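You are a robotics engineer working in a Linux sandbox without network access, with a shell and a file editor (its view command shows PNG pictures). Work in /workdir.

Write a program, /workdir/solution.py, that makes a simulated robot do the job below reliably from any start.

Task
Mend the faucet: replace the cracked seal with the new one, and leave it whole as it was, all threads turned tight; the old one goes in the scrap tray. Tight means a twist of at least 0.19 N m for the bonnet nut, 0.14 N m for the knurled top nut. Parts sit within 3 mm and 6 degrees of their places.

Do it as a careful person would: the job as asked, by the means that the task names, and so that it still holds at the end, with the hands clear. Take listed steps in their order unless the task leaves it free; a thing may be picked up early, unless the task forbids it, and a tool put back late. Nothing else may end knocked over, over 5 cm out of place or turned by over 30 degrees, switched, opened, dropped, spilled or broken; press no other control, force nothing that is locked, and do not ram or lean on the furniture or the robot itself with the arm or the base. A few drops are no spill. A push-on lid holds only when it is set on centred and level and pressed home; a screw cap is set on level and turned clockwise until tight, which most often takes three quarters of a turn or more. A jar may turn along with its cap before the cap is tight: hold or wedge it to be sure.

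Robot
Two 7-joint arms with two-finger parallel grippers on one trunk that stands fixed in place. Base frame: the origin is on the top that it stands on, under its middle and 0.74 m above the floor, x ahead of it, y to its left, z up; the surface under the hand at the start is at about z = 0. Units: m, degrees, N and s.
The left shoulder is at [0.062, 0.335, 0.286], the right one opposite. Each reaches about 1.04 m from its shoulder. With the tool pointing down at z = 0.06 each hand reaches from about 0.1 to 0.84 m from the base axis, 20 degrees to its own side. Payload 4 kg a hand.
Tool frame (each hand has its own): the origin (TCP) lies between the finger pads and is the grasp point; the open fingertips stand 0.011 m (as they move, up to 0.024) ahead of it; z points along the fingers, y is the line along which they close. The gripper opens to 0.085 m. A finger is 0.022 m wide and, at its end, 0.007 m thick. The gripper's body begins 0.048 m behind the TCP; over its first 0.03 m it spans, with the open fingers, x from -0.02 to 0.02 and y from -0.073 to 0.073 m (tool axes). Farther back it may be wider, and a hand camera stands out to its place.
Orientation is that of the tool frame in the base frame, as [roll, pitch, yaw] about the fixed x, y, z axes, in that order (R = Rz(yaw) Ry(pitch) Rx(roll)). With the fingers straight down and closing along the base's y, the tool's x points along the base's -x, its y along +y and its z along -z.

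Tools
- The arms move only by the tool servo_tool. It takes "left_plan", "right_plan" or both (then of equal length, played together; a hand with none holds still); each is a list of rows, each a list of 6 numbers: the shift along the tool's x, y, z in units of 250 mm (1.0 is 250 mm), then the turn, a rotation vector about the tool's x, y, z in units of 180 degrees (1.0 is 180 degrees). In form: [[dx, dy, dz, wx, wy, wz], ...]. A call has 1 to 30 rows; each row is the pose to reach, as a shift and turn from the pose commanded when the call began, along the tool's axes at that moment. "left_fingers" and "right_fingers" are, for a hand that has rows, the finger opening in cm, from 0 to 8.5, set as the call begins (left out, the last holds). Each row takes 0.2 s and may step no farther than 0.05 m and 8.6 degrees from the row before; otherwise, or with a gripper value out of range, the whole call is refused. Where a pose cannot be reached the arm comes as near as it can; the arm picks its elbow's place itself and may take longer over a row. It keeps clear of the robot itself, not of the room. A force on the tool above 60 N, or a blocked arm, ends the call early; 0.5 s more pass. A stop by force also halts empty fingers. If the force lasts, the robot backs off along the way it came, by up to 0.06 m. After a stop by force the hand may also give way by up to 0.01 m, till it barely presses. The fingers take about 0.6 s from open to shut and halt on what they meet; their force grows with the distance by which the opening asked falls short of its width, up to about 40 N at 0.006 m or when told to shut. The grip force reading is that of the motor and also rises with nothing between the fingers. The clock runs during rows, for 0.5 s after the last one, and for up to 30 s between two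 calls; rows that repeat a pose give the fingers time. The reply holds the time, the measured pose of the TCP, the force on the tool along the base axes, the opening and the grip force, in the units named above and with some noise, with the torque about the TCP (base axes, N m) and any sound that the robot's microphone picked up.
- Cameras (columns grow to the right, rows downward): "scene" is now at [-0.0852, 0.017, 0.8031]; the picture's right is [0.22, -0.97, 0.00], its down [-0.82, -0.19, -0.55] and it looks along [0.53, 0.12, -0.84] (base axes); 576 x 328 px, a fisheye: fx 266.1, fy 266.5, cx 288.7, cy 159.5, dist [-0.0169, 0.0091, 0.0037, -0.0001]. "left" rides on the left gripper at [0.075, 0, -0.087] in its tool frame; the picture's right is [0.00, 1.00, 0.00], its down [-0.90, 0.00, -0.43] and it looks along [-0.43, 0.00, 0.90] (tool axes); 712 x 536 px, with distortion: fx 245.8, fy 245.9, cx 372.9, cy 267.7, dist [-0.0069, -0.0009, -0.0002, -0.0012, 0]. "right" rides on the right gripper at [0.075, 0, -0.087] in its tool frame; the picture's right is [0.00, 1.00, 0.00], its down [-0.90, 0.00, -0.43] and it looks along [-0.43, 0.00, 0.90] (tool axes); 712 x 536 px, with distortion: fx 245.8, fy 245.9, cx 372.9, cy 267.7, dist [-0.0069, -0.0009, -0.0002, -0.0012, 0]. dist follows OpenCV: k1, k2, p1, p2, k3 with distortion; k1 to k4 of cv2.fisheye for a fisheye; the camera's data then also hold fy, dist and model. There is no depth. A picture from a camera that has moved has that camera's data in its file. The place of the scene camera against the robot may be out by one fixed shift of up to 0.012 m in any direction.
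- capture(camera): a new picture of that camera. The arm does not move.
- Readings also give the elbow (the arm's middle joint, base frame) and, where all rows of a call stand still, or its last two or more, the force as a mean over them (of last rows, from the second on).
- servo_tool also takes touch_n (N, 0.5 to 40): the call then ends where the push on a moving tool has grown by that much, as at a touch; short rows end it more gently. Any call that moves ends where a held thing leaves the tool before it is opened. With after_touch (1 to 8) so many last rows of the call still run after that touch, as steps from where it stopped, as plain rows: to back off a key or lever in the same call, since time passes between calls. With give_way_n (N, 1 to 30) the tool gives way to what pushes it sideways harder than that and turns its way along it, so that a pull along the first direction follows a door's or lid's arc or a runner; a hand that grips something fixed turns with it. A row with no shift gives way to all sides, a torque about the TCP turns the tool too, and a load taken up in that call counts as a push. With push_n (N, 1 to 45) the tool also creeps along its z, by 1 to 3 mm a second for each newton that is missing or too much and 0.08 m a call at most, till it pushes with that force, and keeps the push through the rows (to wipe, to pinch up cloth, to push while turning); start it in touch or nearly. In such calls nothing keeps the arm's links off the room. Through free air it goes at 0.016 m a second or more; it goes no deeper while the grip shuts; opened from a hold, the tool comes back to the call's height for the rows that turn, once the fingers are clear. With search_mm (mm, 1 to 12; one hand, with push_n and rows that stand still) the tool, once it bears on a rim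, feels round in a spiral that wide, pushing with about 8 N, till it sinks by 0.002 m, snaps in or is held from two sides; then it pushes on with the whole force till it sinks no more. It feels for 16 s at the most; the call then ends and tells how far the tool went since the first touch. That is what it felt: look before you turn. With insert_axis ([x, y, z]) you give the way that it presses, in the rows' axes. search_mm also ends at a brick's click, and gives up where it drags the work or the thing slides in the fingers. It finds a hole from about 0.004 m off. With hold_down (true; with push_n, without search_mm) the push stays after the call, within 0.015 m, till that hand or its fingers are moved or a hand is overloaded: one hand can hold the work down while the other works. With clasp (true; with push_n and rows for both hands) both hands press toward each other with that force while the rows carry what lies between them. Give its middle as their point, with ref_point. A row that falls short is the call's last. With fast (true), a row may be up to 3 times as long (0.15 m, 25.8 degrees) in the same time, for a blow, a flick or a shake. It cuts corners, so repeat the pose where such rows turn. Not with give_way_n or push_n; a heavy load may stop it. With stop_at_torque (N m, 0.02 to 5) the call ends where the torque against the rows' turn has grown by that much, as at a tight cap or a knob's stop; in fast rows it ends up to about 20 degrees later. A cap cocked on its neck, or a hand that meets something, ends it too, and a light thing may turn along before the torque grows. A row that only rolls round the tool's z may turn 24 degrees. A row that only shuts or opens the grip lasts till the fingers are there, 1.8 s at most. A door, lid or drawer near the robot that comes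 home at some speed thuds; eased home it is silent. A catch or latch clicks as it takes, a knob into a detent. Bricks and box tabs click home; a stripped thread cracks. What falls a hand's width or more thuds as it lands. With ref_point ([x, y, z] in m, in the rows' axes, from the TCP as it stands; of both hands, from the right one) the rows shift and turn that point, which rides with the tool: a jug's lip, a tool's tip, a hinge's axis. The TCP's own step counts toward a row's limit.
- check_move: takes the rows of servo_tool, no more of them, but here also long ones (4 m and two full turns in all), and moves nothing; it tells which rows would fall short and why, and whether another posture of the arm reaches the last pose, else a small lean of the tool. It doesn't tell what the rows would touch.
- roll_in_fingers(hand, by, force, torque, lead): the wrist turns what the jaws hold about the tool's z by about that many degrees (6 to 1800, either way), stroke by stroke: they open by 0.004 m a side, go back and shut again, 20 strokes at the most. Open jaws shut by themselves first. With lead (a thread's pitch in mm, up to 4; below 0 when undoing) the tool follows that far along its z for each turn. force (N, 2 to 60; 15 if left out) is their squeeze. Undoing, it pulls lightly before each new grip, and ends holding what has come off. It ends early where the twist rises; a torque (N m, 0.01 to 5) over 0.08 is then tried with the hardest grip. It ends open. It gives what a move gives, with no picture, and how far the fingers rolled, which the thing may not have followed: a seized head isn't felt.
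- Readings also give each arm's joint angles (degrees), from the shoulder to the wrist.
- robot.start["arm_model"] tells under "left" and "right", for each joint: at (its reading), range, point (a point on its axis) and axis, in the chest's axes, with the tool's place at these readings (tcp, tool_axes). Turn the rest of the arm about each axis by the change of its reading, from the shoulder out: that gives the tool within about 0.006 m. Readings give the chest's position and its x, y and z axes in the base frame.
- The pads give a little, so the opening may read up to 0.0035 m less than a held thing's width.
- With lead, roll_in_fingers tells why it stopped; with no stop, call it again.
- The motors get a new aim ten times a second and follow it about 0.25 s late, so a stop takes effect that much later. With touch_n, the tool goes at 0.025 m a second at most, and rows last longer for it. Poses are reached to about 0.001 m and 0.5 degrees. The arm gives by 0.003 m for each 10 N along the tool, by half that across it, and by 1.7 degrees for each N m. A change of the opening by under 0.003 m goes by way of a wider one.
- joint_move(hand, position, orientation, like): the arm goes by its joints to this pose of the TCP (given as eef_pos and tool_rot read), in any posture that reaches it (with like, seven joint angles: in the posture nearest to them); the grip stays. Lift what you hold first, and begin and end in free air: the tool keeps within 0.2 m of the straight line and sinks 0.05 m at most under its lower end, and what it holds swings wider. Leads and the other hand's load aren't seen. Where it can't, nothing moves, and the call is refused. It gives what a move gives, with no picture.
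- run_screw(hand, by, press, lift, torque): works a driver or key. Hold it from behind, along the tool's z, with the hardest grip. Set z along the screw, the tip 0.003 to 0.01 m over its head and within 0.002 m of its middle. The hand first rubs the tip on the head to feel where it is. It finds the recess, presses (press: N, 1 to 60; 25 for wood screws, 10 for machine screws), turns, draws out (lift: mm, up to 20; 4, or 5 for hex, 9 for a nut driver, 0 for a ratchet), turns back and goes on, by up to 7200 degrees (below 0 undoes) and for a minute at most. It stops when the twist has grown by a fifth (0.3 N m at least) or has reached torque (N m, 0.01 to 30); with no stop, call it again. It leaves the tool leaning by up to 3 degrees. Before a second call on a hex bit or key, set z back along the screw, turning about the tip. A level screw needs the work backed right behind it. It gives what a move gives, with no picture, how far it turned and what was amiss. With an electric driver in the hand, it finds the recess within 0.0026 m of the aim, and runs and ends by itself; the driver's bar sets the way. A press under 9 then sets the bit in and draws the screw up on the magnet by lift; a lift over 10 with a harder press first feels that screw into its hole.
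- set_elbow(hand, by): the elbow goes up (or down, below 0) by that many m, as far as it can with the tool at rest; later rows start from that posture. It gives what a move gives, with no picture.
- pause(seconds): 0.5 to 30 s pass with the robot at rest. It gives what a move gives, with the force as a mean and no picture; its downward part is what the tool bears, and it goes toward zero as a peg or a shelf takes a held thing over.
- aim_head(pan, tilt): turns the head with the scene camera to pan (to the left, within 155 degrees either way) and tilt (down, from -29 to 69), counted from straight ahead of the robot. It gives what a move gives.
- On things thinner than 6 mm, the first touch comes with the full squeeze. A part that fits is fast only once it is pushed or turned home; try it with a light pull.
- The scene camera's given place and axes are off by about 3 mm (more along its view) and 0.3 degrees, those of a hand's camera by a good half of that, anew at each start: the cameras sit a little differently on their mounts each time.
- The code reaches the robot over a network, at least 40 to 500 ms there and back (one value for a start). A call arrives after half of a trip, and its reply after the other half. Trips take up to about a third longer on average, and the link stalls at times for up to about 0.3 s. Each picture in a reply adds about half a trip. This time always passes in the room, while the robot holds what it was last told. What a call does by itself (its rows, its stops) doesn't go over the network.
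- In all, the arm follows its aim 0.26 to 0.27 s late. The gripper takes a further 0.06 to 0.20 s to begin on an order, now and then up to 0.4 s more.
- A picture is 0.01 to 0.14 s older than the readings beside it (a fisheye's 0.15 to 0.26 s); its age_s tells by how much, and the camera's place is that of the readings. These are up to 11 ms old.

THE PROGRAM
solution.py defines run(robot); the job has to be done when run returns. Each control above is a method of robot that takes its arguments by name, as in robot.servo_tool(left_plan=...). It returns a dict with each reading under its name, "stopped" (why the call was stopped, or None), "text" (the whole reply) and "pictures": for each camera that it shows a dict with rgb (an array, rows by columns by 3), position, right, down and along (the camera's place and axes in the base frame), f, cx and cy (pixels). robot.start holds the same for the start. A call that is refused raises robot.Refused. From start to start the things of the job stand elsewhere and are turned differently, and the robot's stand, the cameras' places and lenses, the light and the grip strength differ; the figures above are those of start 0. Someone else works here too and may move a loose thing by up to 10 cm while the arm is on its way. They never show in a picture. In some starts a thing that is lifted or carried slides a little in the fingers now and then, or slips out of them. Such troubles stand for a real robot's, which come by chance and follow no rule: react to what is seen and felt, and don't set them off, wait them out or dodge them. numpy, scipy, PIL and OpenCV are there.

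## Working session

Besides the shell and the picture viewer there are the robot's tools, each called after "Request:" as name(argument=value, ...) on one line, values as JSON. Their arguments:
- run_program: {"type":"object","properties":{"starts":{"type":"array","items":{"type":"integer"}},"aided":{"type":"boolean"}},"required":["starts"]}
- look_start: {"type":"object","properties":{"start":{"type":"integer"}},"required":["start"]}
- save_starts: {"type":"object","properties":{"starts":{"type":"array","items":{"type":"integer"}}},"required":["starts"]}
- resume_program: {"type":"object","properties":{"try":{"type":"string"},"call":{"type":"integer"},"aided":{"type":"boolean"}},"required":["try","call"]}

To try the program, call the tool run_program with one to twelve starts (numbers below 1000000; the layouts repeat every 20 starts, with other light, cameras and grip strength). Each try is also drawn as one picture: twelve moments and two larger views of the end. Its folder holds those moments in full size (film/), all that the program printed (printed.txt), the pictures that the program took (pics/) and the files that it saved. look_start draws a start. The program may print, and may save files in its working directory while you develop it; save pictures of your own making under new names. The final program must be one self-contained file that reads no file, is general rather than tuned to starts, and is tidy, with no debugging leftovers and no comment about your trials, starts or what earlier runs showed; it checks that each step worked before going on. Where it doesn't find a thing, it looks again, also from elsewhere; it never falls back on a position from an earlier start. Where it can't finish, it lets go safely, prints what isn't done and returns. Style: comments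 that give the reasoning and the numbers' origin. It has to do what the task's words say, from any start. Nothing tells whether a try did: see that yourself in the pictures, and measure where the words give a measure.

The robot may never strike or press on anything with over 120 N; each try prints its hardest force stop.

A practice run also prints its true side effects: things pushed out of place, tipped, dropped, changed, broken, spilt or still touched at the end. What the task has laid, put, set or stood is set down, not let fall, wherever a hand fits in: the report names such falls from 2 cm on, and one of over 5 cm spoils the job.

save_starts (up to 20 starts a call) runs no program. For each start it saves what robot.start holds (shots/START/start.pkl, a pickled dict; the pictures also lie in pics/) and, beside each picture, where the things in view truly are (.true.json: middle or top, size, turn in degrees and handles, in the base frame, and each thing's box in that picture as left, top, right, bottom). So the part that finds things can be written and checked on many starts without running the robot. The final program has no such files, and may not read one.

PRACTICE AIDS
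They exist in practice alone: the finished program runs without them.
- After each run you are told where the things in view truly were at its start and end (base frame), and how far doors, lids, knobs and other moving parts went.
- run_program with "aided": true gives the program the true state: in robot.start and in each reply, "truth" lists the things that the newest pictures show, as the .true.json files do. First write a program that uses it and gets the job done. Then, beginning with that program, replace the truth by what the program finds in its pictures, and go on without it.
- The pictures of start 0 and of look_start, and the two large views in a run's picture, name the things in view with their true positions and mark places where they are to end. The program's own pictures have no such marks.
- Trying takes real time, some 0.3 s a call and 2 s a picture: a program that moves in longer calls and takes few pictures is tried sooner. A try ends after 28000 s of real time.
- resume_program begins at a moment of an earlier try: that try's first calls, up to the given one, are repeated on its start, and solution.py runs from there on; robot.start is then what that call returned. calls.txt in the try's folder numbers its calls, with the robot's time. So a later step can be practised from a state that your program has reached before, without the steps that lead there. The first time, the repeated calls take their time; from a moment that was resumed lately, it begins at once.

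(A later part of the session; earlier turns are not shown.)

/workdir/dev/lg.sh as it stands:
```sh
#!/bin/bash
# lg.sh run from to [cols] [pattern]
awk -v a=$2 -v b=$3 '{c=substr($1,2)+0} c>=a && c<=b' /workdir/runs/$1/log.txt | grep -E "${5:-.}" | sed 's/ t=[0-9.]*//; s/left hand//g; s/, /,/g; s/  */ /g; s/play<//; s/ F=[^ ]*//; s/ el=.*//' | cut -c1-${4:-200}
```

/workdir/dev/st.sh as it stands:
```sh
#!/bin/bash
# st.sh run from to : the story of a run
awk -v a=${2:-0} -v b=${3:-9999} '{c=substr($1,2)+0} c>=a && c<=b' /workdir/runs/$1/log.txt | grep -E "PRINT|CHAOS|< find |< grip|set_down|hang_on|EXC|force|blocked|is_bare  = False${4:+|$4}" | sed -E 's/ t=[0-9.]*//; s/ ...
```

```bash
cd /workdir; dev/lg.sh 023_start65 344 366 260; awk '{c=substr($1,2)+0} c>=340 && c<=356' runs/023_start65/log.txt | grep -o "J7=.*" | tr '\n' ' '; echo; dev/lg.sh 023_start65 60 120 240 | grep -v "PIC\|regroup"
```

```text
c347 < let_go = ([461.1,275.7,-0.1] [x-90.1 sl0]) | p=[461.0,276.7,56.4] w=56.9 J7=-139
c347 > remove bonnet nut | p=[461.0,276.7,56.4] w=56.9 J7=-139
c353 < grip bonnet nut 5.784 = None ([549.9,110.1,64.5] [x5.8 sl0]) lean 0 yaw 6 work True | p=[549.5,110.0,89.9] w=49.7 J7=101
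c353 > unscrew bonnet nut | p=[549.5,110.0,89.9] w=49.7 J7=101
c354 !! servo_tool play<stroke<unscrew<fetch out of reach,approached as far as the arm can: row 16 (row 16: joint 1,7 at its end (1 is at the shoulder); short by 0.001 m and 4.0 degrees)
c354 PRINT take off the bonnet nut: the pose is out of reach | p=[549.7,110.5,91.3] w=49.7 J7=-176
c354 > regroup bonnet nut | p=[549.7,110.5,91.3] w=49.7 J7=-176
c359 !! set_elbow relax<regroup out of reach,approached as far as the arm can: row 1
c359 > remove bonnet nut | p=[550.2,112.1,189.9] w=66.1 J7=-23
c364 < grip bonnet nut 5.784 = None ([550.0,110.0,64.5] [x5.8 sl0]) lean 0 yaw 6 work True | p=[549.7,110.0,90.3] w=49.2 J7=102
c364 > unscrew bonnet nut | p=[549.7,110.0,90.3] w=49.2 J7=102
c365 !! servo_tool play<stroke<unscrew<fetch out of reach,approached as far as the arm can: row 16 (row 16: joint 1,7 at its end (1 is at the shoulder); short by 0.001 m and 4.0 degrees)
c365 PRINT take off the bonnet nut: the pose is out of reach | p=[549.7,110.6,91.5] w=48.8 J7=-176
c365 > regroup bonnet nut | p=[549.7,110.6,91.5] w=48.8 J7=-176
J7=-127 el=0.6483 J7=-127 el=0.6483 J7=-127 el=0.6483 J7=-139 el=0.595 J7=-139 el=0.595 J7=101 el=0.3871 J7=101 el=0.3871 J7=-176 el=0.5484 J7=-176 el=0.5484 
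c62 < is_bare = True | p=[458.6,200.9,187.7] w=23.6 J7=-98
c62 > set_down Plan(([459.9,199.8,0.0] [x-54.2 sl0]) hand yaw -54 lean 0 back 0.1) | p=[458.6,200.9,187.7] w=23.6 J7=-98
c67 < let_go = ([459.0,199.2,0.5] [x-54.2 sl0]) | p=[460.2,199.0,58.8] w=33.2 J7=-88
c67 > remove lever | p=[460.2,199.0,58.8] w=33.2 J7=-88
c73 < grip lever 269.9 = None ([550.5,109.8,103.0] [x-90.3 sl0]) lean 0 yaw 90 work True | p=[550.5,108.7,130.4] w=23.3 J7=23
c78 !! servo_tool play<travel<hop<park heard: thud
c78 CHAOS drop lever | p=[400.1,170.8,189.9] w=27.2 J7=-50
c79 PRINT take off the lever: it has slipped out of the fingers | p=[400.2,170.7,189.5] w=0.0 J7=-50
c84 > remove lever | p=[400.1,170.8,221.1] w=38.9 J7=-5
c84 > search lever | p=[400.1,170.8,221.1] w=38.9 J7=-5
c90 < find lever [400.2,170.7,0.0] 0.247 = (0.8321 ([398.7,192.3,17.0] [x-39.5 sl180])) SC 0.67 1.07 1.26 1.26 0.83 0.88 ERR [-1.1,0.2,0.5] true [0.423,0.173,0.008] yaw -129.0 tilt 3 | p=[400.0,170.8,190.5] w=84.9 J7=-77
c94 < confirm lever SC 0.99 off [0.2,0.1,0.0] ERR [-1.0,0.3,0.5] true [0.423,0.173,0.008] yaw -129.0 tilt 3 | p=[398.2,193.7,102.6] w=38.8 J7=-116
c97 < grip lever 269.9 = None ([400.2,194.1,17.0] [x-39.7 sl180]) lean 25 yaw -40 work False | p=[401.2,193.2,30.5] w=23.0 J7=-115
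c102 < is_bare = True | p=[407.6,179.1,188.6] w=23.0 J7=-24
c102 > set_down Plan(([399.9,169.8,18.3] [x-129.6 sl108]) hand yaw -130 lean 47 back 3.4) | p=[407.6,179.1,188.6] w=23.0 J7=-24
c107 < let_go = ([399.8,170.9,19.5] [x-129.3 sl108]) | p=[423.7,199.0,45.8] w=32.2 J7=-13
c107 > search lever | p=[423.7,199.0,45.8] w=32.2 J7=-13
c114 < find lever [399.8,170.9,0.0] 0.247 = (0.791 ([381.8,149.1,17.0] [x-132.0 sl180])) SC 1.26 0.83 0.88 0.99 0.79 0.84 ERR [0.8,-0.2,0.5] true [0.361,0.127,0.008] yaw 138.0 tilt 3 | p=[400.2,171.6,188.9] w=85.4 J7=70
c118 PRINT take off the lever: the fingers do not get round it | p=[374.2,142.6,59.6] w=39.4 J7=1
```

```bash
cd /workdir; dev/st.sh 023_start60 100 | cut -c1-160 | head -75
```

```text
c107 < grip bonnet nut ([500,60,64] [x-1.9 sl0]) lean 0 yaw -2 work True  w=50.0
c128 > set_down Plan(([365,-16,0] [x-76.8 sl0]) hand yaw -77 lean 0 back 0.0) 
c129 !! servo_tool play<play<move<set_down<park heard: thud
c129 CHAOS drop bonnet nut | p=[365,-16,118] w=70.0
c130 PRINT it has slipped out of the fingers | p=[365,-16,118] w=0.0
c141 < find bonnet nut [365,-16,0] 0.247 = (0.67 ([365,-18,19] [x-64.1 sl162])) ERR [-2,1,-8] true [0.365,-0.016,0.014] yaw 49.0 tilt 0 
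c146 < grip glide ring ([499,59,53] [x-134.9 sl0]) lean 38 yaw -135 work True  w=46.9
c151 > set_down Plan(([410,-91,0] [x-164.9 sl0]) hand yaw -165 lean 38 back 0.0) 
c152 !! servo_tool play<play<move<set_down<park heard: thud
c152 CHAOS drop glide ring | p=[416,-89,84] w=66.7
c153 PRINT it has slipped out of the fingers | p=[416,-89,84] w=0.0
c164 < find glide ring [416,-89,0] 0.247 = (1.00 ([418,-91,0] [x172.0 sl0])) ERR [-0,-0,-0] true [0.419,-0.091,0.006] yaw 161.0 tilt 0 
c172 < grip spout ([500,59,18] [x-179.8 sl2]) lean 27 yaw -180 work True  w=18.7
c174 > hang_on_peg Plan(([610,58,8] [x95.0 sl0]) hand yaw 95 lean 25 back 0.0) | p=[444,58,114] w=18.7
c194 < grip cracked seal ([500,59,9] [x-90.0 sl0]) lean 38 yaw -90 work True  w=47.9
c195 PRINT it has slipped out of the fingers | p=[498,64,57] w=40.9
c206 < find cracked seal [498,64,0] 0.247 = (0.59 ([500,59,22] [x-11.8 sl0])) ERR [0,-0,-2] true [0,0.06,0.03] yaw -178.0 tilt 8 
c218 < grip cracked seal ([499,60,22] [x98.5 sl0]) lean 38 yaw 99 work True  w=48.2
c223 > set_down Plan(([770,56,4] [x-75.0 sl0]) hand yaw -75 lean 38 back 0.0) 
c239 < grip new seal ([380,263,-0] [x-89.9 sl0]) lean 38 yaw -90 work True  w=46.5
c272 < grip spout ([610,56,12] [x95.6 sl18]) lean 43 yaw 96 work True  w=19.0
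c275 CHAOS drop spout | p=[605,118,173] w=23.5
c276 PRINT it has slipped out of the fingers | p=[605,118,172] w=0.0
c290 < find spout [605,118,0] 0.247 = (0.79 ([608,55,14] [x94.2 sl18])) ERR [-0,0,1] true [0.603,0.131,0.027] yaw 94.0 tilt 17 
c295 < grip spout ([608,55,14] [x94.1 sl17]) lean 42 yaw 94 work True  w=18.8
c300 CHAOS drop spout | p=[565,103,209] w=23.0
c301 PRINT it has slipped out of the fingers | p=[564,103,209] w=0.0
c315 < find spout [564,103,0] 0.247 = (0.76 ([609,54,14] [x90.9 sl18])) ERR [-1,0,1] true [0.609,0.13,0.027] yaw 91.0 tilt 17 
c320 < grip spout ([609,54,14] [x91.0 sl17]) lean 42 yaw 91 work True  w=18.8
c331 PRINT it does not slide down to its seat | p=[444,58,105] w=18.8
c333 > hang_on_peg Plan(([610,58,8] [x95.0 sl0]) hand yaw 95 lean 25 back 0.0) | p=[444,58,113] w=18.8
c355 < grip spout ([611,55,12] [x95.0 sl18]) lean 43 yaw 95 work True  w=19.0
c376 < grip glide ring ([418,-91,0] [x-149.9 sl0]) lean 38 yaw -150 work True  w=46.1
c414 < grip bonnet nut ([365,-17,19] [x-66.4 sl163]) lean 42 yaw -65 work False  w=49.4
c418 CHAOS drop bonnet nut | p=[365,-16,190] w=69.3
c419 PRINT it has slipped out of the fingers | p=[366,-16,189] w=0.0
c431 < find bonnet nut [366,-16,0] 0.247 = (0.64 ([344,-28,24] [x8.9 sl90])) ERR [0,-2,-0] true [0.358,-0.024,0.025] yaw 97.0 tilt 90 
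c436 PRINT the pose is out of reach | p=[347,-42,190] w=66.0
c448 < find bonnet nut [344,-28,0] 0.247 = (0.68 ([344,-25,24] [x6.6 sl90])) ERR [-0,0,-0] true [0.358,-0.024,0.025] yaw 97.0 tilt 90 
c454 < grip bonnet nut ([344,-26,24] [x-82.9 sl90]) lean 41 yaw -173 work False  w=49.4
c459 > set_down Plan(([365,-16,0] [x-128.5 sl0]) hand yaw -128 lean 55 back 0.0) 
c472 < grip bonnet nut ([366,-16,-0] [x-76.7 sl0]) lean 0 yaw -77 work True  w=49.2
c513 < grip dome ([395,163,0] [x-90.2 sl0]) lean 0 yaw -90 work True  w=47.8
c533 < grip lever ([499,-30,-0] [x-90.1 sl0]) lean 0 yaw 90 work True  w=23.1
c537 CHAOS drop lever | p=[501,58,189] w=27.5
c538 PRINT it has slipped out of the fingers | p=[501,58,189] w=0.1
c551 < find lever [501,58,0] 0.247 = (0.82 ([463,-4,0] [x-51.0 sl0])) ERR [-0,0,0] true [0.483,-0.028,0.008] yaw -142.0 tilt 3 
c557 < find lever [469,-12,0] 0.1 = (0.83 ([463,-4,17] [x-51.4 sl180])) ERR [-1,0,0] true [0.483,-0.028,0.008] yaw -142.0 tilt 3 
c557 PRINT the hand has no room at it | p=[469,-11,189] w=85.4
c570 < find lever [463,-4,0] 0.247 = (0.82 ([463,-4,17] [x-51.5 sl180])) ERR [-1,0,0] true [0.483,-0.028,0.008] yaw -142.0 tilt 3 
c570 PRINT the hand has no room at it | p=[462,-4,189] w=85.4
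c583 < find lever [463,-4,0] 0.247 = (0.82 ([463,-4,17] [x-51.7 sl180])) ERR [-1,-0,0] true [0.483,-0.028,0.008] yaw -142.0 tilt 3 
c583 PRINT the hand has no room at it | p=[463,-4,190] w=85.4
c596 < find lever [463,-4,0] 0.247 = (0.82 ([463,-4,17] [x-51.5 sl180])) ERR [-1,0,0] true [0.483,-0.028,0.008] yaw -142.0 tilt 3 
c596 PRINT the hand has no room at it | p=[462,-4,189] w=85.4
c609 < find lever [463,-4,0] 0.247 = (0.83 ([463,-4,17] [x-51.4 sl180])) ERR [-0,-0,0] true [0.483,-0.028,0.008] yaw -142.0 tilt 3 
c609 PRINT the hand has no room at it | p=[463,-4,189] w=85.4
c622 < find lever [463,-4,0] 0.247 = (0.84 ([463,-4,17] [x-51.2 sl180])) ERR [-1,0,0] true [0.483,-0.028,0.008] yaw -142.0 tilt 3 
c622 PRINT the hand has no room at it | p=[463,-4,190] w=85.4
c635 < find lever [463,-4,0] 0.247 = (0.82 ([462,-4,17] [x-51.4 sl174])) ERR [-0,-0,3] true [0.483,-0.028,0.008] yaw -142.0 tilt 3 
c635 PRINT the hand has no room at it | p=[462,-4,189] w=85.4
c648 < find lever [462,-4,0] 0.247 = (0.83 ([463,-4,17] [x-51.5 sl180])) ERR [-1,0,0] true [0.483,-0.028,0.008] yaw -142.0 tilt 3 
c648 PRINT the hand has no room at it | p=[462,-4,189] w=85.4
c661 < find lever [463,-4,0] 0.247 = (0.83 ([463,-4,17] [x-51.3 sl180])) ERR [-1,0,0] true [0.483,-0.028,0.008] yaw -142.0 tilt 3 
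c661 PRINT the hand has no room at it | p=[463,-5,189] w=85.4
c674 < find lever [463,-4,0] 0.247 = (0.83 ([463,-4,17] [x-51.2 sl180])) ERR [-0,0,0] true [0.483,-0.028,0.008] yaw -142.0 tilt 3 
c674 PRINT the hand has no room at it | p=[463,-4,190] w=85.4
c687 < find lever [463,-4,0] 0.247 = (0.83 ([463,-4,17] [x-51.3 sl180])) ERR [-1,0,0] true [0.483,-0.028,0.008] yaw -142.0 tilt 3 
c687 PRINT the hand has no room at it | p=[463,-4,189] w=85.4
c693 PRINT put on the lever; put on the top nut; take the hand away. | p=[463,-4,221] w=85.4
```

```bash
cd /workdir; ls; wc -l src/*; cat src/a_core.py src/b_see.py
```

```text
__pycache__
dev
old
pics
runs
shots
solution.py
src
start0
  304 src/a_core.py
  174 src/b_see.py
  265 src/c_bench.py
  167 src/d_eyes.py
  266 src/e_hand.py
  305 src/f_job.py
 1481 total
"""Mend the faucet: take it apart, swap the cracked seal for the new one, build it up again.

The left hand does the work. Things are found by fitting their shapes to pictures; the close fits
and the threads go by touch. A part that slips or is moved is looked for and fetched again.
"""
import copy
import itertools
from contextlib import suppress
from dataclasses import dataclass
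from functools import cache, cached_property

import cv2
import numpy as np
from scipy import ndimage
from scipy.spatial.transform import Rotation

UP = np.array([0.0, 0.0, 1.0])


class Mishap(Exception):
    """A step has gone wrong, and may work when it is tried again."""


class Trouble(Exception):
    """Something that the program cannot put right."""


# ---------------------------------------------------------------- geometry
# A pose is a pair: a position and a rotation matrix. Angles are in degrees.

def expm(w):
    return Rotation.from_rotvec(w, degrees=True).as_matrix()


def logm(R):
    return Rotation.from_matrix(R).as_rotvec(degrees=True)


def rot_x(angle):
    return expm([angle, 0, 0])


def rot_y(angle):
    return expm([0, angle, 0])


def rot_z(angle):
    return expm([0, 0, angle])


def compose(a, b):
    return a[0] + a[1] @ b[0], a[1] @ b[1]


def inverse(pose):
    return -pose[1].T @ pose[0], pose[1].T


def placed(points, pose):
    return pose[0] + points @ pose[1].T


def unit(v):
    return v / (np.linalg.norm(v, axis=-1, keepdims=True) + 1e-12)


def wrap(angle):
    return (angle + 180) % 360 - 180


def bearing(v):
    return np.degrees(np.arctan2(v[1], v[0]))


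def slant(v):
    """The angle between a unit vector and straight up."""
    return np.degrees(np.arccos(np.clip(v[2], -1, 1)))


def apart(a, b):
    """The distance as seen from above."""
    return np.linalg.norm(a[..., :2] - b[..., :2], axis=-1)


def at_height(p, z):
    return np.array([p[0], p[1], z])


def grid(centre, reach, step):
    ticks = np.arange(-reach, reach + step / 2, step)
    return centre + np.stack([*np.meshgrid(ticks, ticks), np.zeros((len(ticks),) * 2)], -1)


def corners(*sides):
    return np.array(list(itertools.product(*sides)))


def pointing(yaw, tilt=0.0):
    """Tool axes for fingers that point down. The hand's camera looks along `yaw`.
    A tilt swings the fingers toward that yaw and so lowers the camera; below 0 it raises it."""
    return rot_z(yaw) @ rot_y(-tilt) @ np.diag([-1.0, 1.0, -1.0])


def yaw_of(R):
    return np.degrees(np.arctan2(-R[0, 1], R[1, 1]))


def way_out(R):
    """The way in which open fingers leave a part: as steeply up as the plane of the pads allows."""
    return unit(UP - R[2, 1] * R[:, 1])


def straight(start, p, R=None, step=0.045):
    """Poses in even steps, each within a row's limits (0.05 m, 8.6 degrees)."""
    p0, R0 = start
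    R = R0 if R is None else R
    turn = wrap(yaw_of(R) - yaw_of(R0))
    lean = logm(R0.T @ rot_z(-turn) @ R)
    n = int(max(1, np.ceil(np.linalg.norm(p - p0) / step), np.ceil((abs(turn) + np.linalg.norm(lean)) / 8.3)))
    return [(p0 + (p - p0) * t, rot_z(turn * t) @ R0 @ expm(lean * t)) for t in np.arange(1, n + 1) / n]


def rolled(start, angle, step=23.5):
    """Poses that only roll about the tool's z; such a row may turn 24 degrees."""
    n = int(max(1, np.ceil(abs(angle) / step)))
    return [(start[0], start[1] @ rot_z(angle * t)) for t in np.arange(1, n + 1) / n]


# ---------------------------------------------------------------- the arm

# Each move ends about 0.5 mm and 0.15 degrees (one sigma) off its aim.
WOBBLE = np.diag([0.0005 ** 2] * 3 + [0.15 ** 2] * 3)
WRIST_BEHIND = 0.31           # from the TCP, in the arm's model
WRIST_REACH = (0.26, 0.705)   # from the shoulder, with the elbow well inside its range
WRIST_ROLL = 165              # either way; any farther, and the arm swings its elbow to make up for it
CARRY = 0.19                  # TCP height at which the hand and a small part clear the faucet's top (0.137)


def tip_ahead(width):
    """How far the fingertips stand ahead of the TCP. They ride on links of 57 mm,
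    which gives the stated 11 mm when open and 24 mm when nearly shut."""
    return np.sqrt(0.0571 ** 2 - (width / 2 - 0.005) ** 2) - 0.0321


@cache
def hand_points(opening, width):
    """Points all over a hand that shuts from `opening` to `width`, in the tool frame, from its stated measures."""
    half, points = opening / 2, []
    boxes = [(0.009, (-0.011, 0.011), (half, half + 0.007), (-0.02, tip_ahead(width))),   # pad
             (0.012, (-0.018, 0.018), (half, half + 0.03), (-0.048, -0.022)),             # its links
             (0.009, (-0.022, 0.022), (0, 0.073), (-0.055, -0.048)),                      # palm
             (0.015, (0.045, 0.105), (0, 0.045), (-0.12, -0.075)),                        # camera
             (0.025, (-0.045, 0.045), (0, 0.055), (-0.3, -0.085))]                        # wrist
    for step, *box in boxes:
        points.append(corners(*[np.linspace(low, high, int(np.ceil((high - low) / step)) + 1) for low, high in box]))
    points = np.vstack(points)
    return np.vstack([points, points * [1, -1, 1]])


def hand_outlines(width):
    """The convex pieces of the hand that its own camera sees, in the tool frame."""
    half, tip = width / 2, tip_ahead(width)
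    pad = np.vstack([corners((-0.012, 0.012), (half, half + 0.009), (tip - 0.04, tip + 0.001)),
                     corners((-0.012, 0.012), [half + 0.022], [tip - 0.022])])
    links = np.vstack([corners((-0.02, 0.02), (half - 0.002, half + 0.026), [tip - 0.038]),
                       corners((-0.02, 0.02), (0.005, 0.07), [-0.065])])
    palm = corners((-0.025, 0.025), (-0.045, 0.045), (-0.065, -0.049))
    return [palm, pad, links, pad * [1, -1, 1], links * [1, -1, 1]]


class Arm:
    """Moves one hand to poses given in the base frame.

    servo_tool counts rows from the commanded pose, which is not reported. It is carried
    along here as `aim`, and a Kalman filter ties it to the readings whenever the hand is free.
    """

    def __init__(self, robot, side):
        self.robot, self.side = robot, side
        start = robot.start
        self.shoulder = start["chest position"] + np.array(start["chest axes"]).T @ start["arm_model"][side]["point"][1]
        self.note(start)
        self.aim, self.doubt = (self.pos, self.rot), WOBBLE.copy()
        self.hold = None

    def note(self, reply):
        def reading(name):
            return np.array(reply[f"{self.side}_{name}"], float)
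        self.pos, self.force, self.torque = reading("eef_pos"), reading("wrist_force"), reading("torque")
        self.rot = Rotation.from_euler("xyz", reading("tool_rot"), degrees=True).as_matrix()
        self.width = float(reading("width"))
        self.last_joint = reading("joint angles")[6] * np.sign(self.shoulder[1])  # the right arm reads mirrored

    def rows(self, poses):
        p0, R0 = self.aim
        return np.array([[*R0.T @ (p - p0) / 0.25, *logm(R0.T @ R) / 180] for p, R in poses])

    def follow_aim(self, poses, stop, bound):
        """Works out the commanded pose after a call."""
        p, R = poses[-1]
        shift = p - self.aim[0]
        if stop and "row's line" in stop and np.linalg.norm(shift) > 1e-4:
            # After a touch the command stays on the path, as far along as the tool got.
            along = unit(shift)
            p, R = min(poses, key=lambda pose: np.linalg.norm(pose[0] - self.pos))
            p = p + along * ((self.pos - p) @ along)
            self.doubt[:3, :3] += np.outer(along, along) * 0.001 ** 2
        elif stop:
            p, R, self.doubt = self.pos, self.rot, WOBBLE.copy()
        else:
            spread = np.eye(6)
            spread[:3, 3:] = -np.cross(np.eye(3), np.radians(shift))
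            self.doubt = spread @ self.doubt @ spread.T + WOBBLE * (0.02 + np.linalg.norm(shift))
            if not bound and np.linalg.norm(self.force) < 3.2:  # the spout weighs 2 N
                error = np.r_[self.pos - p, logm(self.rot @ R.T)]
                if np.linalg.norm(error[:3]) > 0.003 or np.linalg.norm(error[3:]) > 1:
                    self.doubt += 4 * np.diag(error ** 2)
                gain = self.doubt @ np.linalg.inv(self.doubt + WOBBLE)
                fix, self.doubt = gain @ error, self.doubt - gain @ self.doubt
                p, R = p + fix[:3], expm(fix[3:]) @ R
        self.aim = (p, R)

    def play(self, poses, fingers=None, rest=1, bound=False, **guards):
        """Runs the poses, then `rest` still rows, and says whether one of the guards ended them early.
        `bound` says that the hand holds something fixed, which pulls it off its aim."""
        poses = poses + poses[-1:] * rest
        poses, later = poses[:30], poses[30:]
        opening = {} if fingers is None else {f"{self.side}_fingers": round(100 * fingers, 2)}
        reply = self.robot.servo_tool(**{f"{self.side}_plan": self.rows(poses).tolist()}, **opening, **guards)
        self.note(reply)
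        stop = reply["stopped"] or ("the pose is out of reach" if "out of reach" in reply["text"] else "")
        self.follow_aim(poses, stop, bound or bool(later))
        if self.hold and self.width < self.hold.width - 0.004:
            self.hold.part.lose(self.pos, fell=True)
            self.hold = None
            raise Mishap("it has slipped out of the fingers")
        if stop and not guards or "left the tool" in stop:
            raise Mishap(stop)
        return bool(stop) or bool(later) and self.play(later, None, 0, bound, **guards)

    def move(self, p, R=None, step=0.045, **options):
        return self.play(straight(self.aim, p, R, step), **options)

    def rise(self, z, **options):
        return self.move(at_height(self.aim[0], z), **options)

    def grip(self, opening):
        self.play([self.aim], opening, rest=0, bound=True)

    def winding_at(self, p, R):
        """How far the wrist is rolled from its middle in this pose; with the elbow up, its last joint's angle."""
        return wrap(180 - yaw_of(R) + bearing(p - self.shoulder))

    def winding(self):
        return self.last_joint + wrap(self.winding_at(*self.aim) - self.last_joint)

    def yaw_for(self, p, winding):
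        return 180 + bearing(p - self.shoulder) - winding

    def drawn_in(self, p, fingers=-UP):
        """The point nearest to p, at its height, where the hand can stand with its fingers pointing this way."""
        wrist = p - WRIST_BEHIND * fingers - self.shoulder
        outward = at_height(wrist, 0)
        least, most = np.sqrt(np.maximum(0, np.square(WRIST_REACH) - wrist[2] ** 2)) + [0.001, -0.001]
        return p - outward + unit(outward) * np.clip(np.linalg.norm(outward), least, most)

    def route(self, p, R):
        """Poses that lead from carrying height to this one. For a large turn the hand stands upright,
        swings along with the arm, and rolls at the goal, the way round that keeps the wrist within its range."""
        start = p0, R0 = at_height(self.aim[0], max(self.aim[0][2], CARRY)), self.aim[1]
        turn = wrap(yaw_of(R) - yaw_of(R0))
        swing = wrap(bearing(p - self.shoulder) - bearing(p0 - self.shoulder))
        lean = max(slant(-R0[:, 2]), slant(-R[:, 2]))
        if abs(self.winding() + swing - turn) < 180 and abs(turn) < (100 if lean < 30 else 45):
            return straight(start, p, R)
        poses = straight(start, self.drawn_in(p0), pointing(yaw_of(R0)))
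        poses += straight(poses[-1], self.drawn_in(p), pointing(yaw_of(R0) + swing))
        poses += rolled(poses[-1], self.winding_at(p, R) - self.winding())
        return poses + straight(poses[-1], p, R)

    def spans(self, p, R):
        """A quick guess whether the arm gets to this pose, and to the one at carrying height over it."""
        above = at_height(p, max(p[2], CARRY))
        spans = [np.linalg.norm(q - WRIST_BEHIND * R[:, 2] - self.shoulder) for q in (above, p)]
        return WRIST_REACH[0] < min(spans) and max(spans) < WRIST_REACH[1] and abs(self.winding_at(p, R)) < WRIST_ROLL

    def reaches(self, p, R):
        above = at_height(p, max(p[2], CARRY))
        rows = self.rows(self.route(above, R)[::3][:28] + [(above, R), (p, R)])
        for before, turn in zip(rows[:, 3:], rows[1:, 3:]):
            # check_move takes a rotation vector as it stands, so one that passes 180 degrees has to go on growing.
            turn[:] = min(turn, turn - 2 * unit(turn), key=lambda w: np.linalg.norm(w - before))
        return "fall short" not in self.robot.check_move(**{f"{self.side}_plan": rows.tolist()})["text"]

    def travel(self, p, R, **options):
        if self.aim[0][2] < CARRY - 0.003:
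            self.rise(CARRY)
        self.play(self.route(p, R), **options)

    def relax(self):
        """Stands the hand upright, with the wrist in its middle and the elbow up."""
        p = self.drawn_in(self.aim[0])
        self.travel(p, pointing(self.yaw_for(p, 0)))
        self.note(self.robot.set_elbow(hand=self.side, by=0.3))


# ---------------------------------------------------------------- pictures

# Colours as (log red/green, log blue/green), counted from the table's: that cancels light and colour cast.
TINTS = {"table": (0, 0), "wood": (0.38, -0.19), "red": (0.95, -0.05), "yellow": (0.28, -0.66), "grey": (0.14, 0.15)}
# Greys are told apart by their brightness, as the log of its ratio to the table's.
SHADES = {"light": (-0.35, 9), "dark": (-9, 0.1)}


def sample(image, pixels):
    """The image's values at these (column, row) pairs, interpolated; 0 outside."""
    flat = pixels.reshape(-1, 2)
    padded = np.zeros((len(flat) // 1024 + 1, 1024, 2), np.float32)
    padded.reshape(-1, 2)[:len(flat)] = flat
    values = cv2.remap(image, padded, None, cv2.INTER_LINEAR).reshape(-1, *image.shape[2:])
    return values[:len(flat)].reshape(pixels.shape[:-1] + image.shape[2:])


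class Picture:
    """A picture, its camera, and how much each pixel looks like each material."""

    def __init__(self, shot, ground, hidden=()):
        """`ground` are points of which a good part lie on the bare table; `hidden` are outlines to leave out."""
        self.position = np.array(shot["position"])
        self.axes = np.array([shot["right"], shot["down"], shot["along"]])
        self.focal = np.array([shot["f"], shot["fy"]])
        self.centre = np.array([shot["cx"], shot["cy"]]) - 0.5  # counted from the first pixel's middle, not its corner
        self.lens, self.fisheye = np.array(shot["dist"]), shot["model"] == "fisheye"
        self.usable = np.ones(shot["rgb"].shape[:2], np.float32)
        self.usable = self.without(hidden).usable
        # The 6 grey levels keep the noise of dark pixels from showing as colour.
        red, green, blue = np.log(cv2.GaussianBlur(shot["rgb"].astype(np.float32), (0, 0), 0.6) + 6).transpose(2, 0, 1)
        self.colour = np.dstack([red - green, blue - green, green])
        self.colour -= self.table_colour(ground)
        distances = np.array([np.hypot(self.colour[..., 0] - u, self.colour[..., 1] - v) for u, v in TINTS.values()])
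        odds = np.exp((distances.min(0) - distances) / 0.04)
        self.looks = dict(zip(TINTS, odds / odds.sum(0)))
        for name, (low, high) in SHADES.items():
            inside = np.minimum(self.colour[..., 2] - low, high - self.colour[..., 2])
            self.looks[name] = self.looks["grey"] * np.clip(inside / 0.3 + 0.5, 0, 1)

    def table_colour(self, ground):
        """The table is the greenest thing in the room."""
        seen = self.at(self.colour, ground)[self.shows(ground)]
        if not len(seen):
            raise Mishap("the picture shows no table")
        greenness = -seen[:, :2].sum(1)
        first = np.median(seen[greenness >= np.percentile(greenness, 75)], 0)
        off = np.linalg.norm((seen - first)[:, :2], axis=1)
        return np.median(seen[off <= off.min() + 0.08], 0)

    def project(self, points):
        x, y, z = np.moveaxis((points - self.position) @ self.axes.T, -1, 0)
        x, y, k = x / np.maximum(z, 0.01), y / np.maximum(z, 0.01), self.lens
        if self.fisheye:
            angle = np.arctan(np.hypot(x, y) + 1e-9)
            scale = angle * np.polyval([*k[::-1], 1], angle ** 2) / np.tan(angle)
            return np.stack([x * scale, y * scale], -1) * self.focal + self.centre
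        r2 = np.minimum(x * x + y * y, 5)  # beyond the picture's corners the polynomial would fold back
        scale = 1 + r2 * (k[0] + r2 * (k[1] + r2 * k[4])) + 2 * (k[2] * y + k[3] * x)
        return np.stack([x * scale + k[3] * r2, y * scale + k[2] * r2], -1) * self.focal + self.centre

    def at(self, image, points):
        return sample(image, self.project(points))

    def shows(self, points):
        return self.at(self.usable, points) > 0.99

    def shows_bare(self, points):
        """The table's tint varies by 0.03 from place to place, and shadows only darken it."""
        colour = self.at(self.colour, points)
        return self.shows(points) & (np.hypot(colour[..., 0], colour[..., 1]) < 0.085) & (colour[..., 2] < 0.5)

    def without(self, outlines):
        """This picture, less what lies within the convex outline of each set of points."""
        rest = copy.copy(self)
        rest.usable = self.usable.copy()
        for points in outlines:
            if ((points - self.position) @ self.axes[2]).min() > 0.005:
                cv2.fillConvexPoly(rest.usable, cv2.convexHull(self.project(points).round().astype(np.int32)), 0)
        return rest


# ---------------------------------------------------------------- shapes, and where they fit a picture
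# A mesh is a stack of rings of points, in m; the functions that make them take mm.

def lathe(profile, facets=24):
    """A turned part from its (radius, height), counted anticlockwise round its section."""
    angles = (np.arange(facets) + 0.5) * 2 * np.pi / facets
    return np.array([[(r * np.cos(a), r * np.sin(a), z) for a in angles] for r, z in profile]) / 1000


def sleeve(outer, inner, height):
    return lathe([(inner, 0), (outer, 0), (outer, height), (inner, height), (inner, 0), (outer, 0)])


def block(length, width, height):
    return lathe([(0, 0), (1, 0), (1, height), (0, height)], 4) * [length / 2 ** 0.5, width / 2 ** 0.5, 1]


def pipe(path, radius):
    """A pipe along these (x, z), shut at its far end."""
    path = np.array([(x, 0, z) for x, z in path]) / 1000
    circle = lathe([(radius, 0)], 12)[0]
    rings = [p + np.outer(circle[:, 0], np.cross([0, 1, 0], along)) + circle * [0, 1, 0]
             for p, along in zip(path, unit(np.gradient(path, axis=0)))]
    return np.array(rings + [np.tile(path[-1], (len(circle), 1))])


class Shape:
    """A thing's look, and points on the edges of its meshes with the normals of the faces that meet there."""

    def __init__(self, look, *meshes):
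        edges, rows = [], []
        for rings in meshes:
            turned = np.roll(rings, -1, 1)
            faces = unit(np.cross(turned[1:] - rings[:-1], rings[1:] - turned[:-1]))
            edges.append(np.stack([rings[:-1], rings[1:], faces, np.roll(faces, 1, 1)], 2).reshape(-1, 4, 3))
            edges.append(np.stack([rings[1:-1], turned[1:-1], faces[:-1], faces[1:]], 2).reshape(-1, 4, 3))
        for a, b, one, other in np.vstack(edges):
            n = int(np.ceil(np.linalg.norm(b - a) / 0.007))
            if one @ other < 0.999:
                rows += [(a + (b - a) * (k + 0.5) / n, (b - a) / n, one, other) for k in range(n)]
        self.points, self.runs, self.one, self.other = np.moveaxis(np.array(rows), 1, 0)
        self.look, self.middle = look, self.points.mean(0)
        self.sharp = (self.one * self.other).sum(1) < 0.8

    def match(self, picture, feet, turns, span):
        """For each pose: (agreement, length), summed over the edges that the picture should show.

        Pixels `span` to either side of an edge should differ, and along the outline the inner one
        should have the thing's look and the outer one not. Each of the two counts up to 1.
        """
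        eyes = np.einsum("nij,ni->nj", turns, picture.position - feet)
        faced = [eyes @ normals.T > (normals * self.points).sum(1) for normals in (self.one, self.other)]
        pose, edge = np.nonzero((faced[0] != faced[1]) | (faced[0] & self.sharp))
        outline = faced[0][pose, edge] != faced[1][pose, edge]
        sight = eyes[pose] - self.points[edge]
        across = np.cross(self.runs[edge], unit(sight))
        length = np.linalg.norm(across, axis=1)
        outward = np.sign((across * (self.one + self.other)[edge]).sum(1))
        across *= (outward * span * np.linalg.norm(sight, axis=1) / picture.focal[0] / (length + 1e-9))[:, None]
        sides = np.stack([self.points[edge] - across, self.points[edge] + across])
        pixels = picture.project(feet[pose] + np.einsum("nij,snj->sni", turns[pose], sides))
        colours, looks = sample(picture.colour, pixels), sample(picture.looks[self.look], pixels)
        contrast = np.linalg.norm((colours[0] - colours[1]) * [2, 2, 1], axis=1)
        agreement = contrast / (contrast + 0.3) + outline * (looks[0] - looks[1])
        length *= sample(picture.usable, pixels).min(0) > 0.99
        return np.bincount(pose, agreement * length, len(feet)), np.bincount(pose, length, len(feet))

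    def scores(self, pictures, feet, turns, span):
        """The mean agreement; 2 cm of blank edge in each picture keep a mere glimpse from scoring high."""
        found = []
        for k in range(0, len(feet), 500):
            agreement, length = np.sum([self.match(p, feet[k:k + 500], turns[k:k + 500], span) for p in pictures], 0)
            found.append(agreement / (length + 0.02 * len(pictures)))
        return np.concatenate(found)

    def fit(self, pictures, poses, spread, spans=(4, 4, 2.5, 2.5, 1.5, 1.5, 1, 1, 1, 1)):
        """(score, pose) of the best fit near these poses, by a random search that narrows from round to round.
        `spread` is its first width along and about the base's axes."""
        random = np.random.default_rng(0)
        feet, turns = np.reshape(poses[0], (-1, 3)), np.reshape(poses[1], (-1, 3, 3))
        for k, span in enumerate(spans):
            best = np.argsort(-self.scores(pictures, feet, turns, span))[:max(32 >> k // 2, 3)]
            chosen = np.resize(best, 256)
            steps = random.normal(size=(256, 6)) * spread * 0.72 ** k
            steps[:len(best)] = 0
            middles = feet[chosen] + turns[chosen] @ self.middle + steps[:, :3]
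            turns = expm(steps[:, 3:]) @ turns[chosen]
            feet = middles - turns @ self.middle
        scores = self.scores(pictures, feet, turns, spans[-1])
        return scores.max(), (feet[scores.argmax()], turns[scores.argmax()])
```

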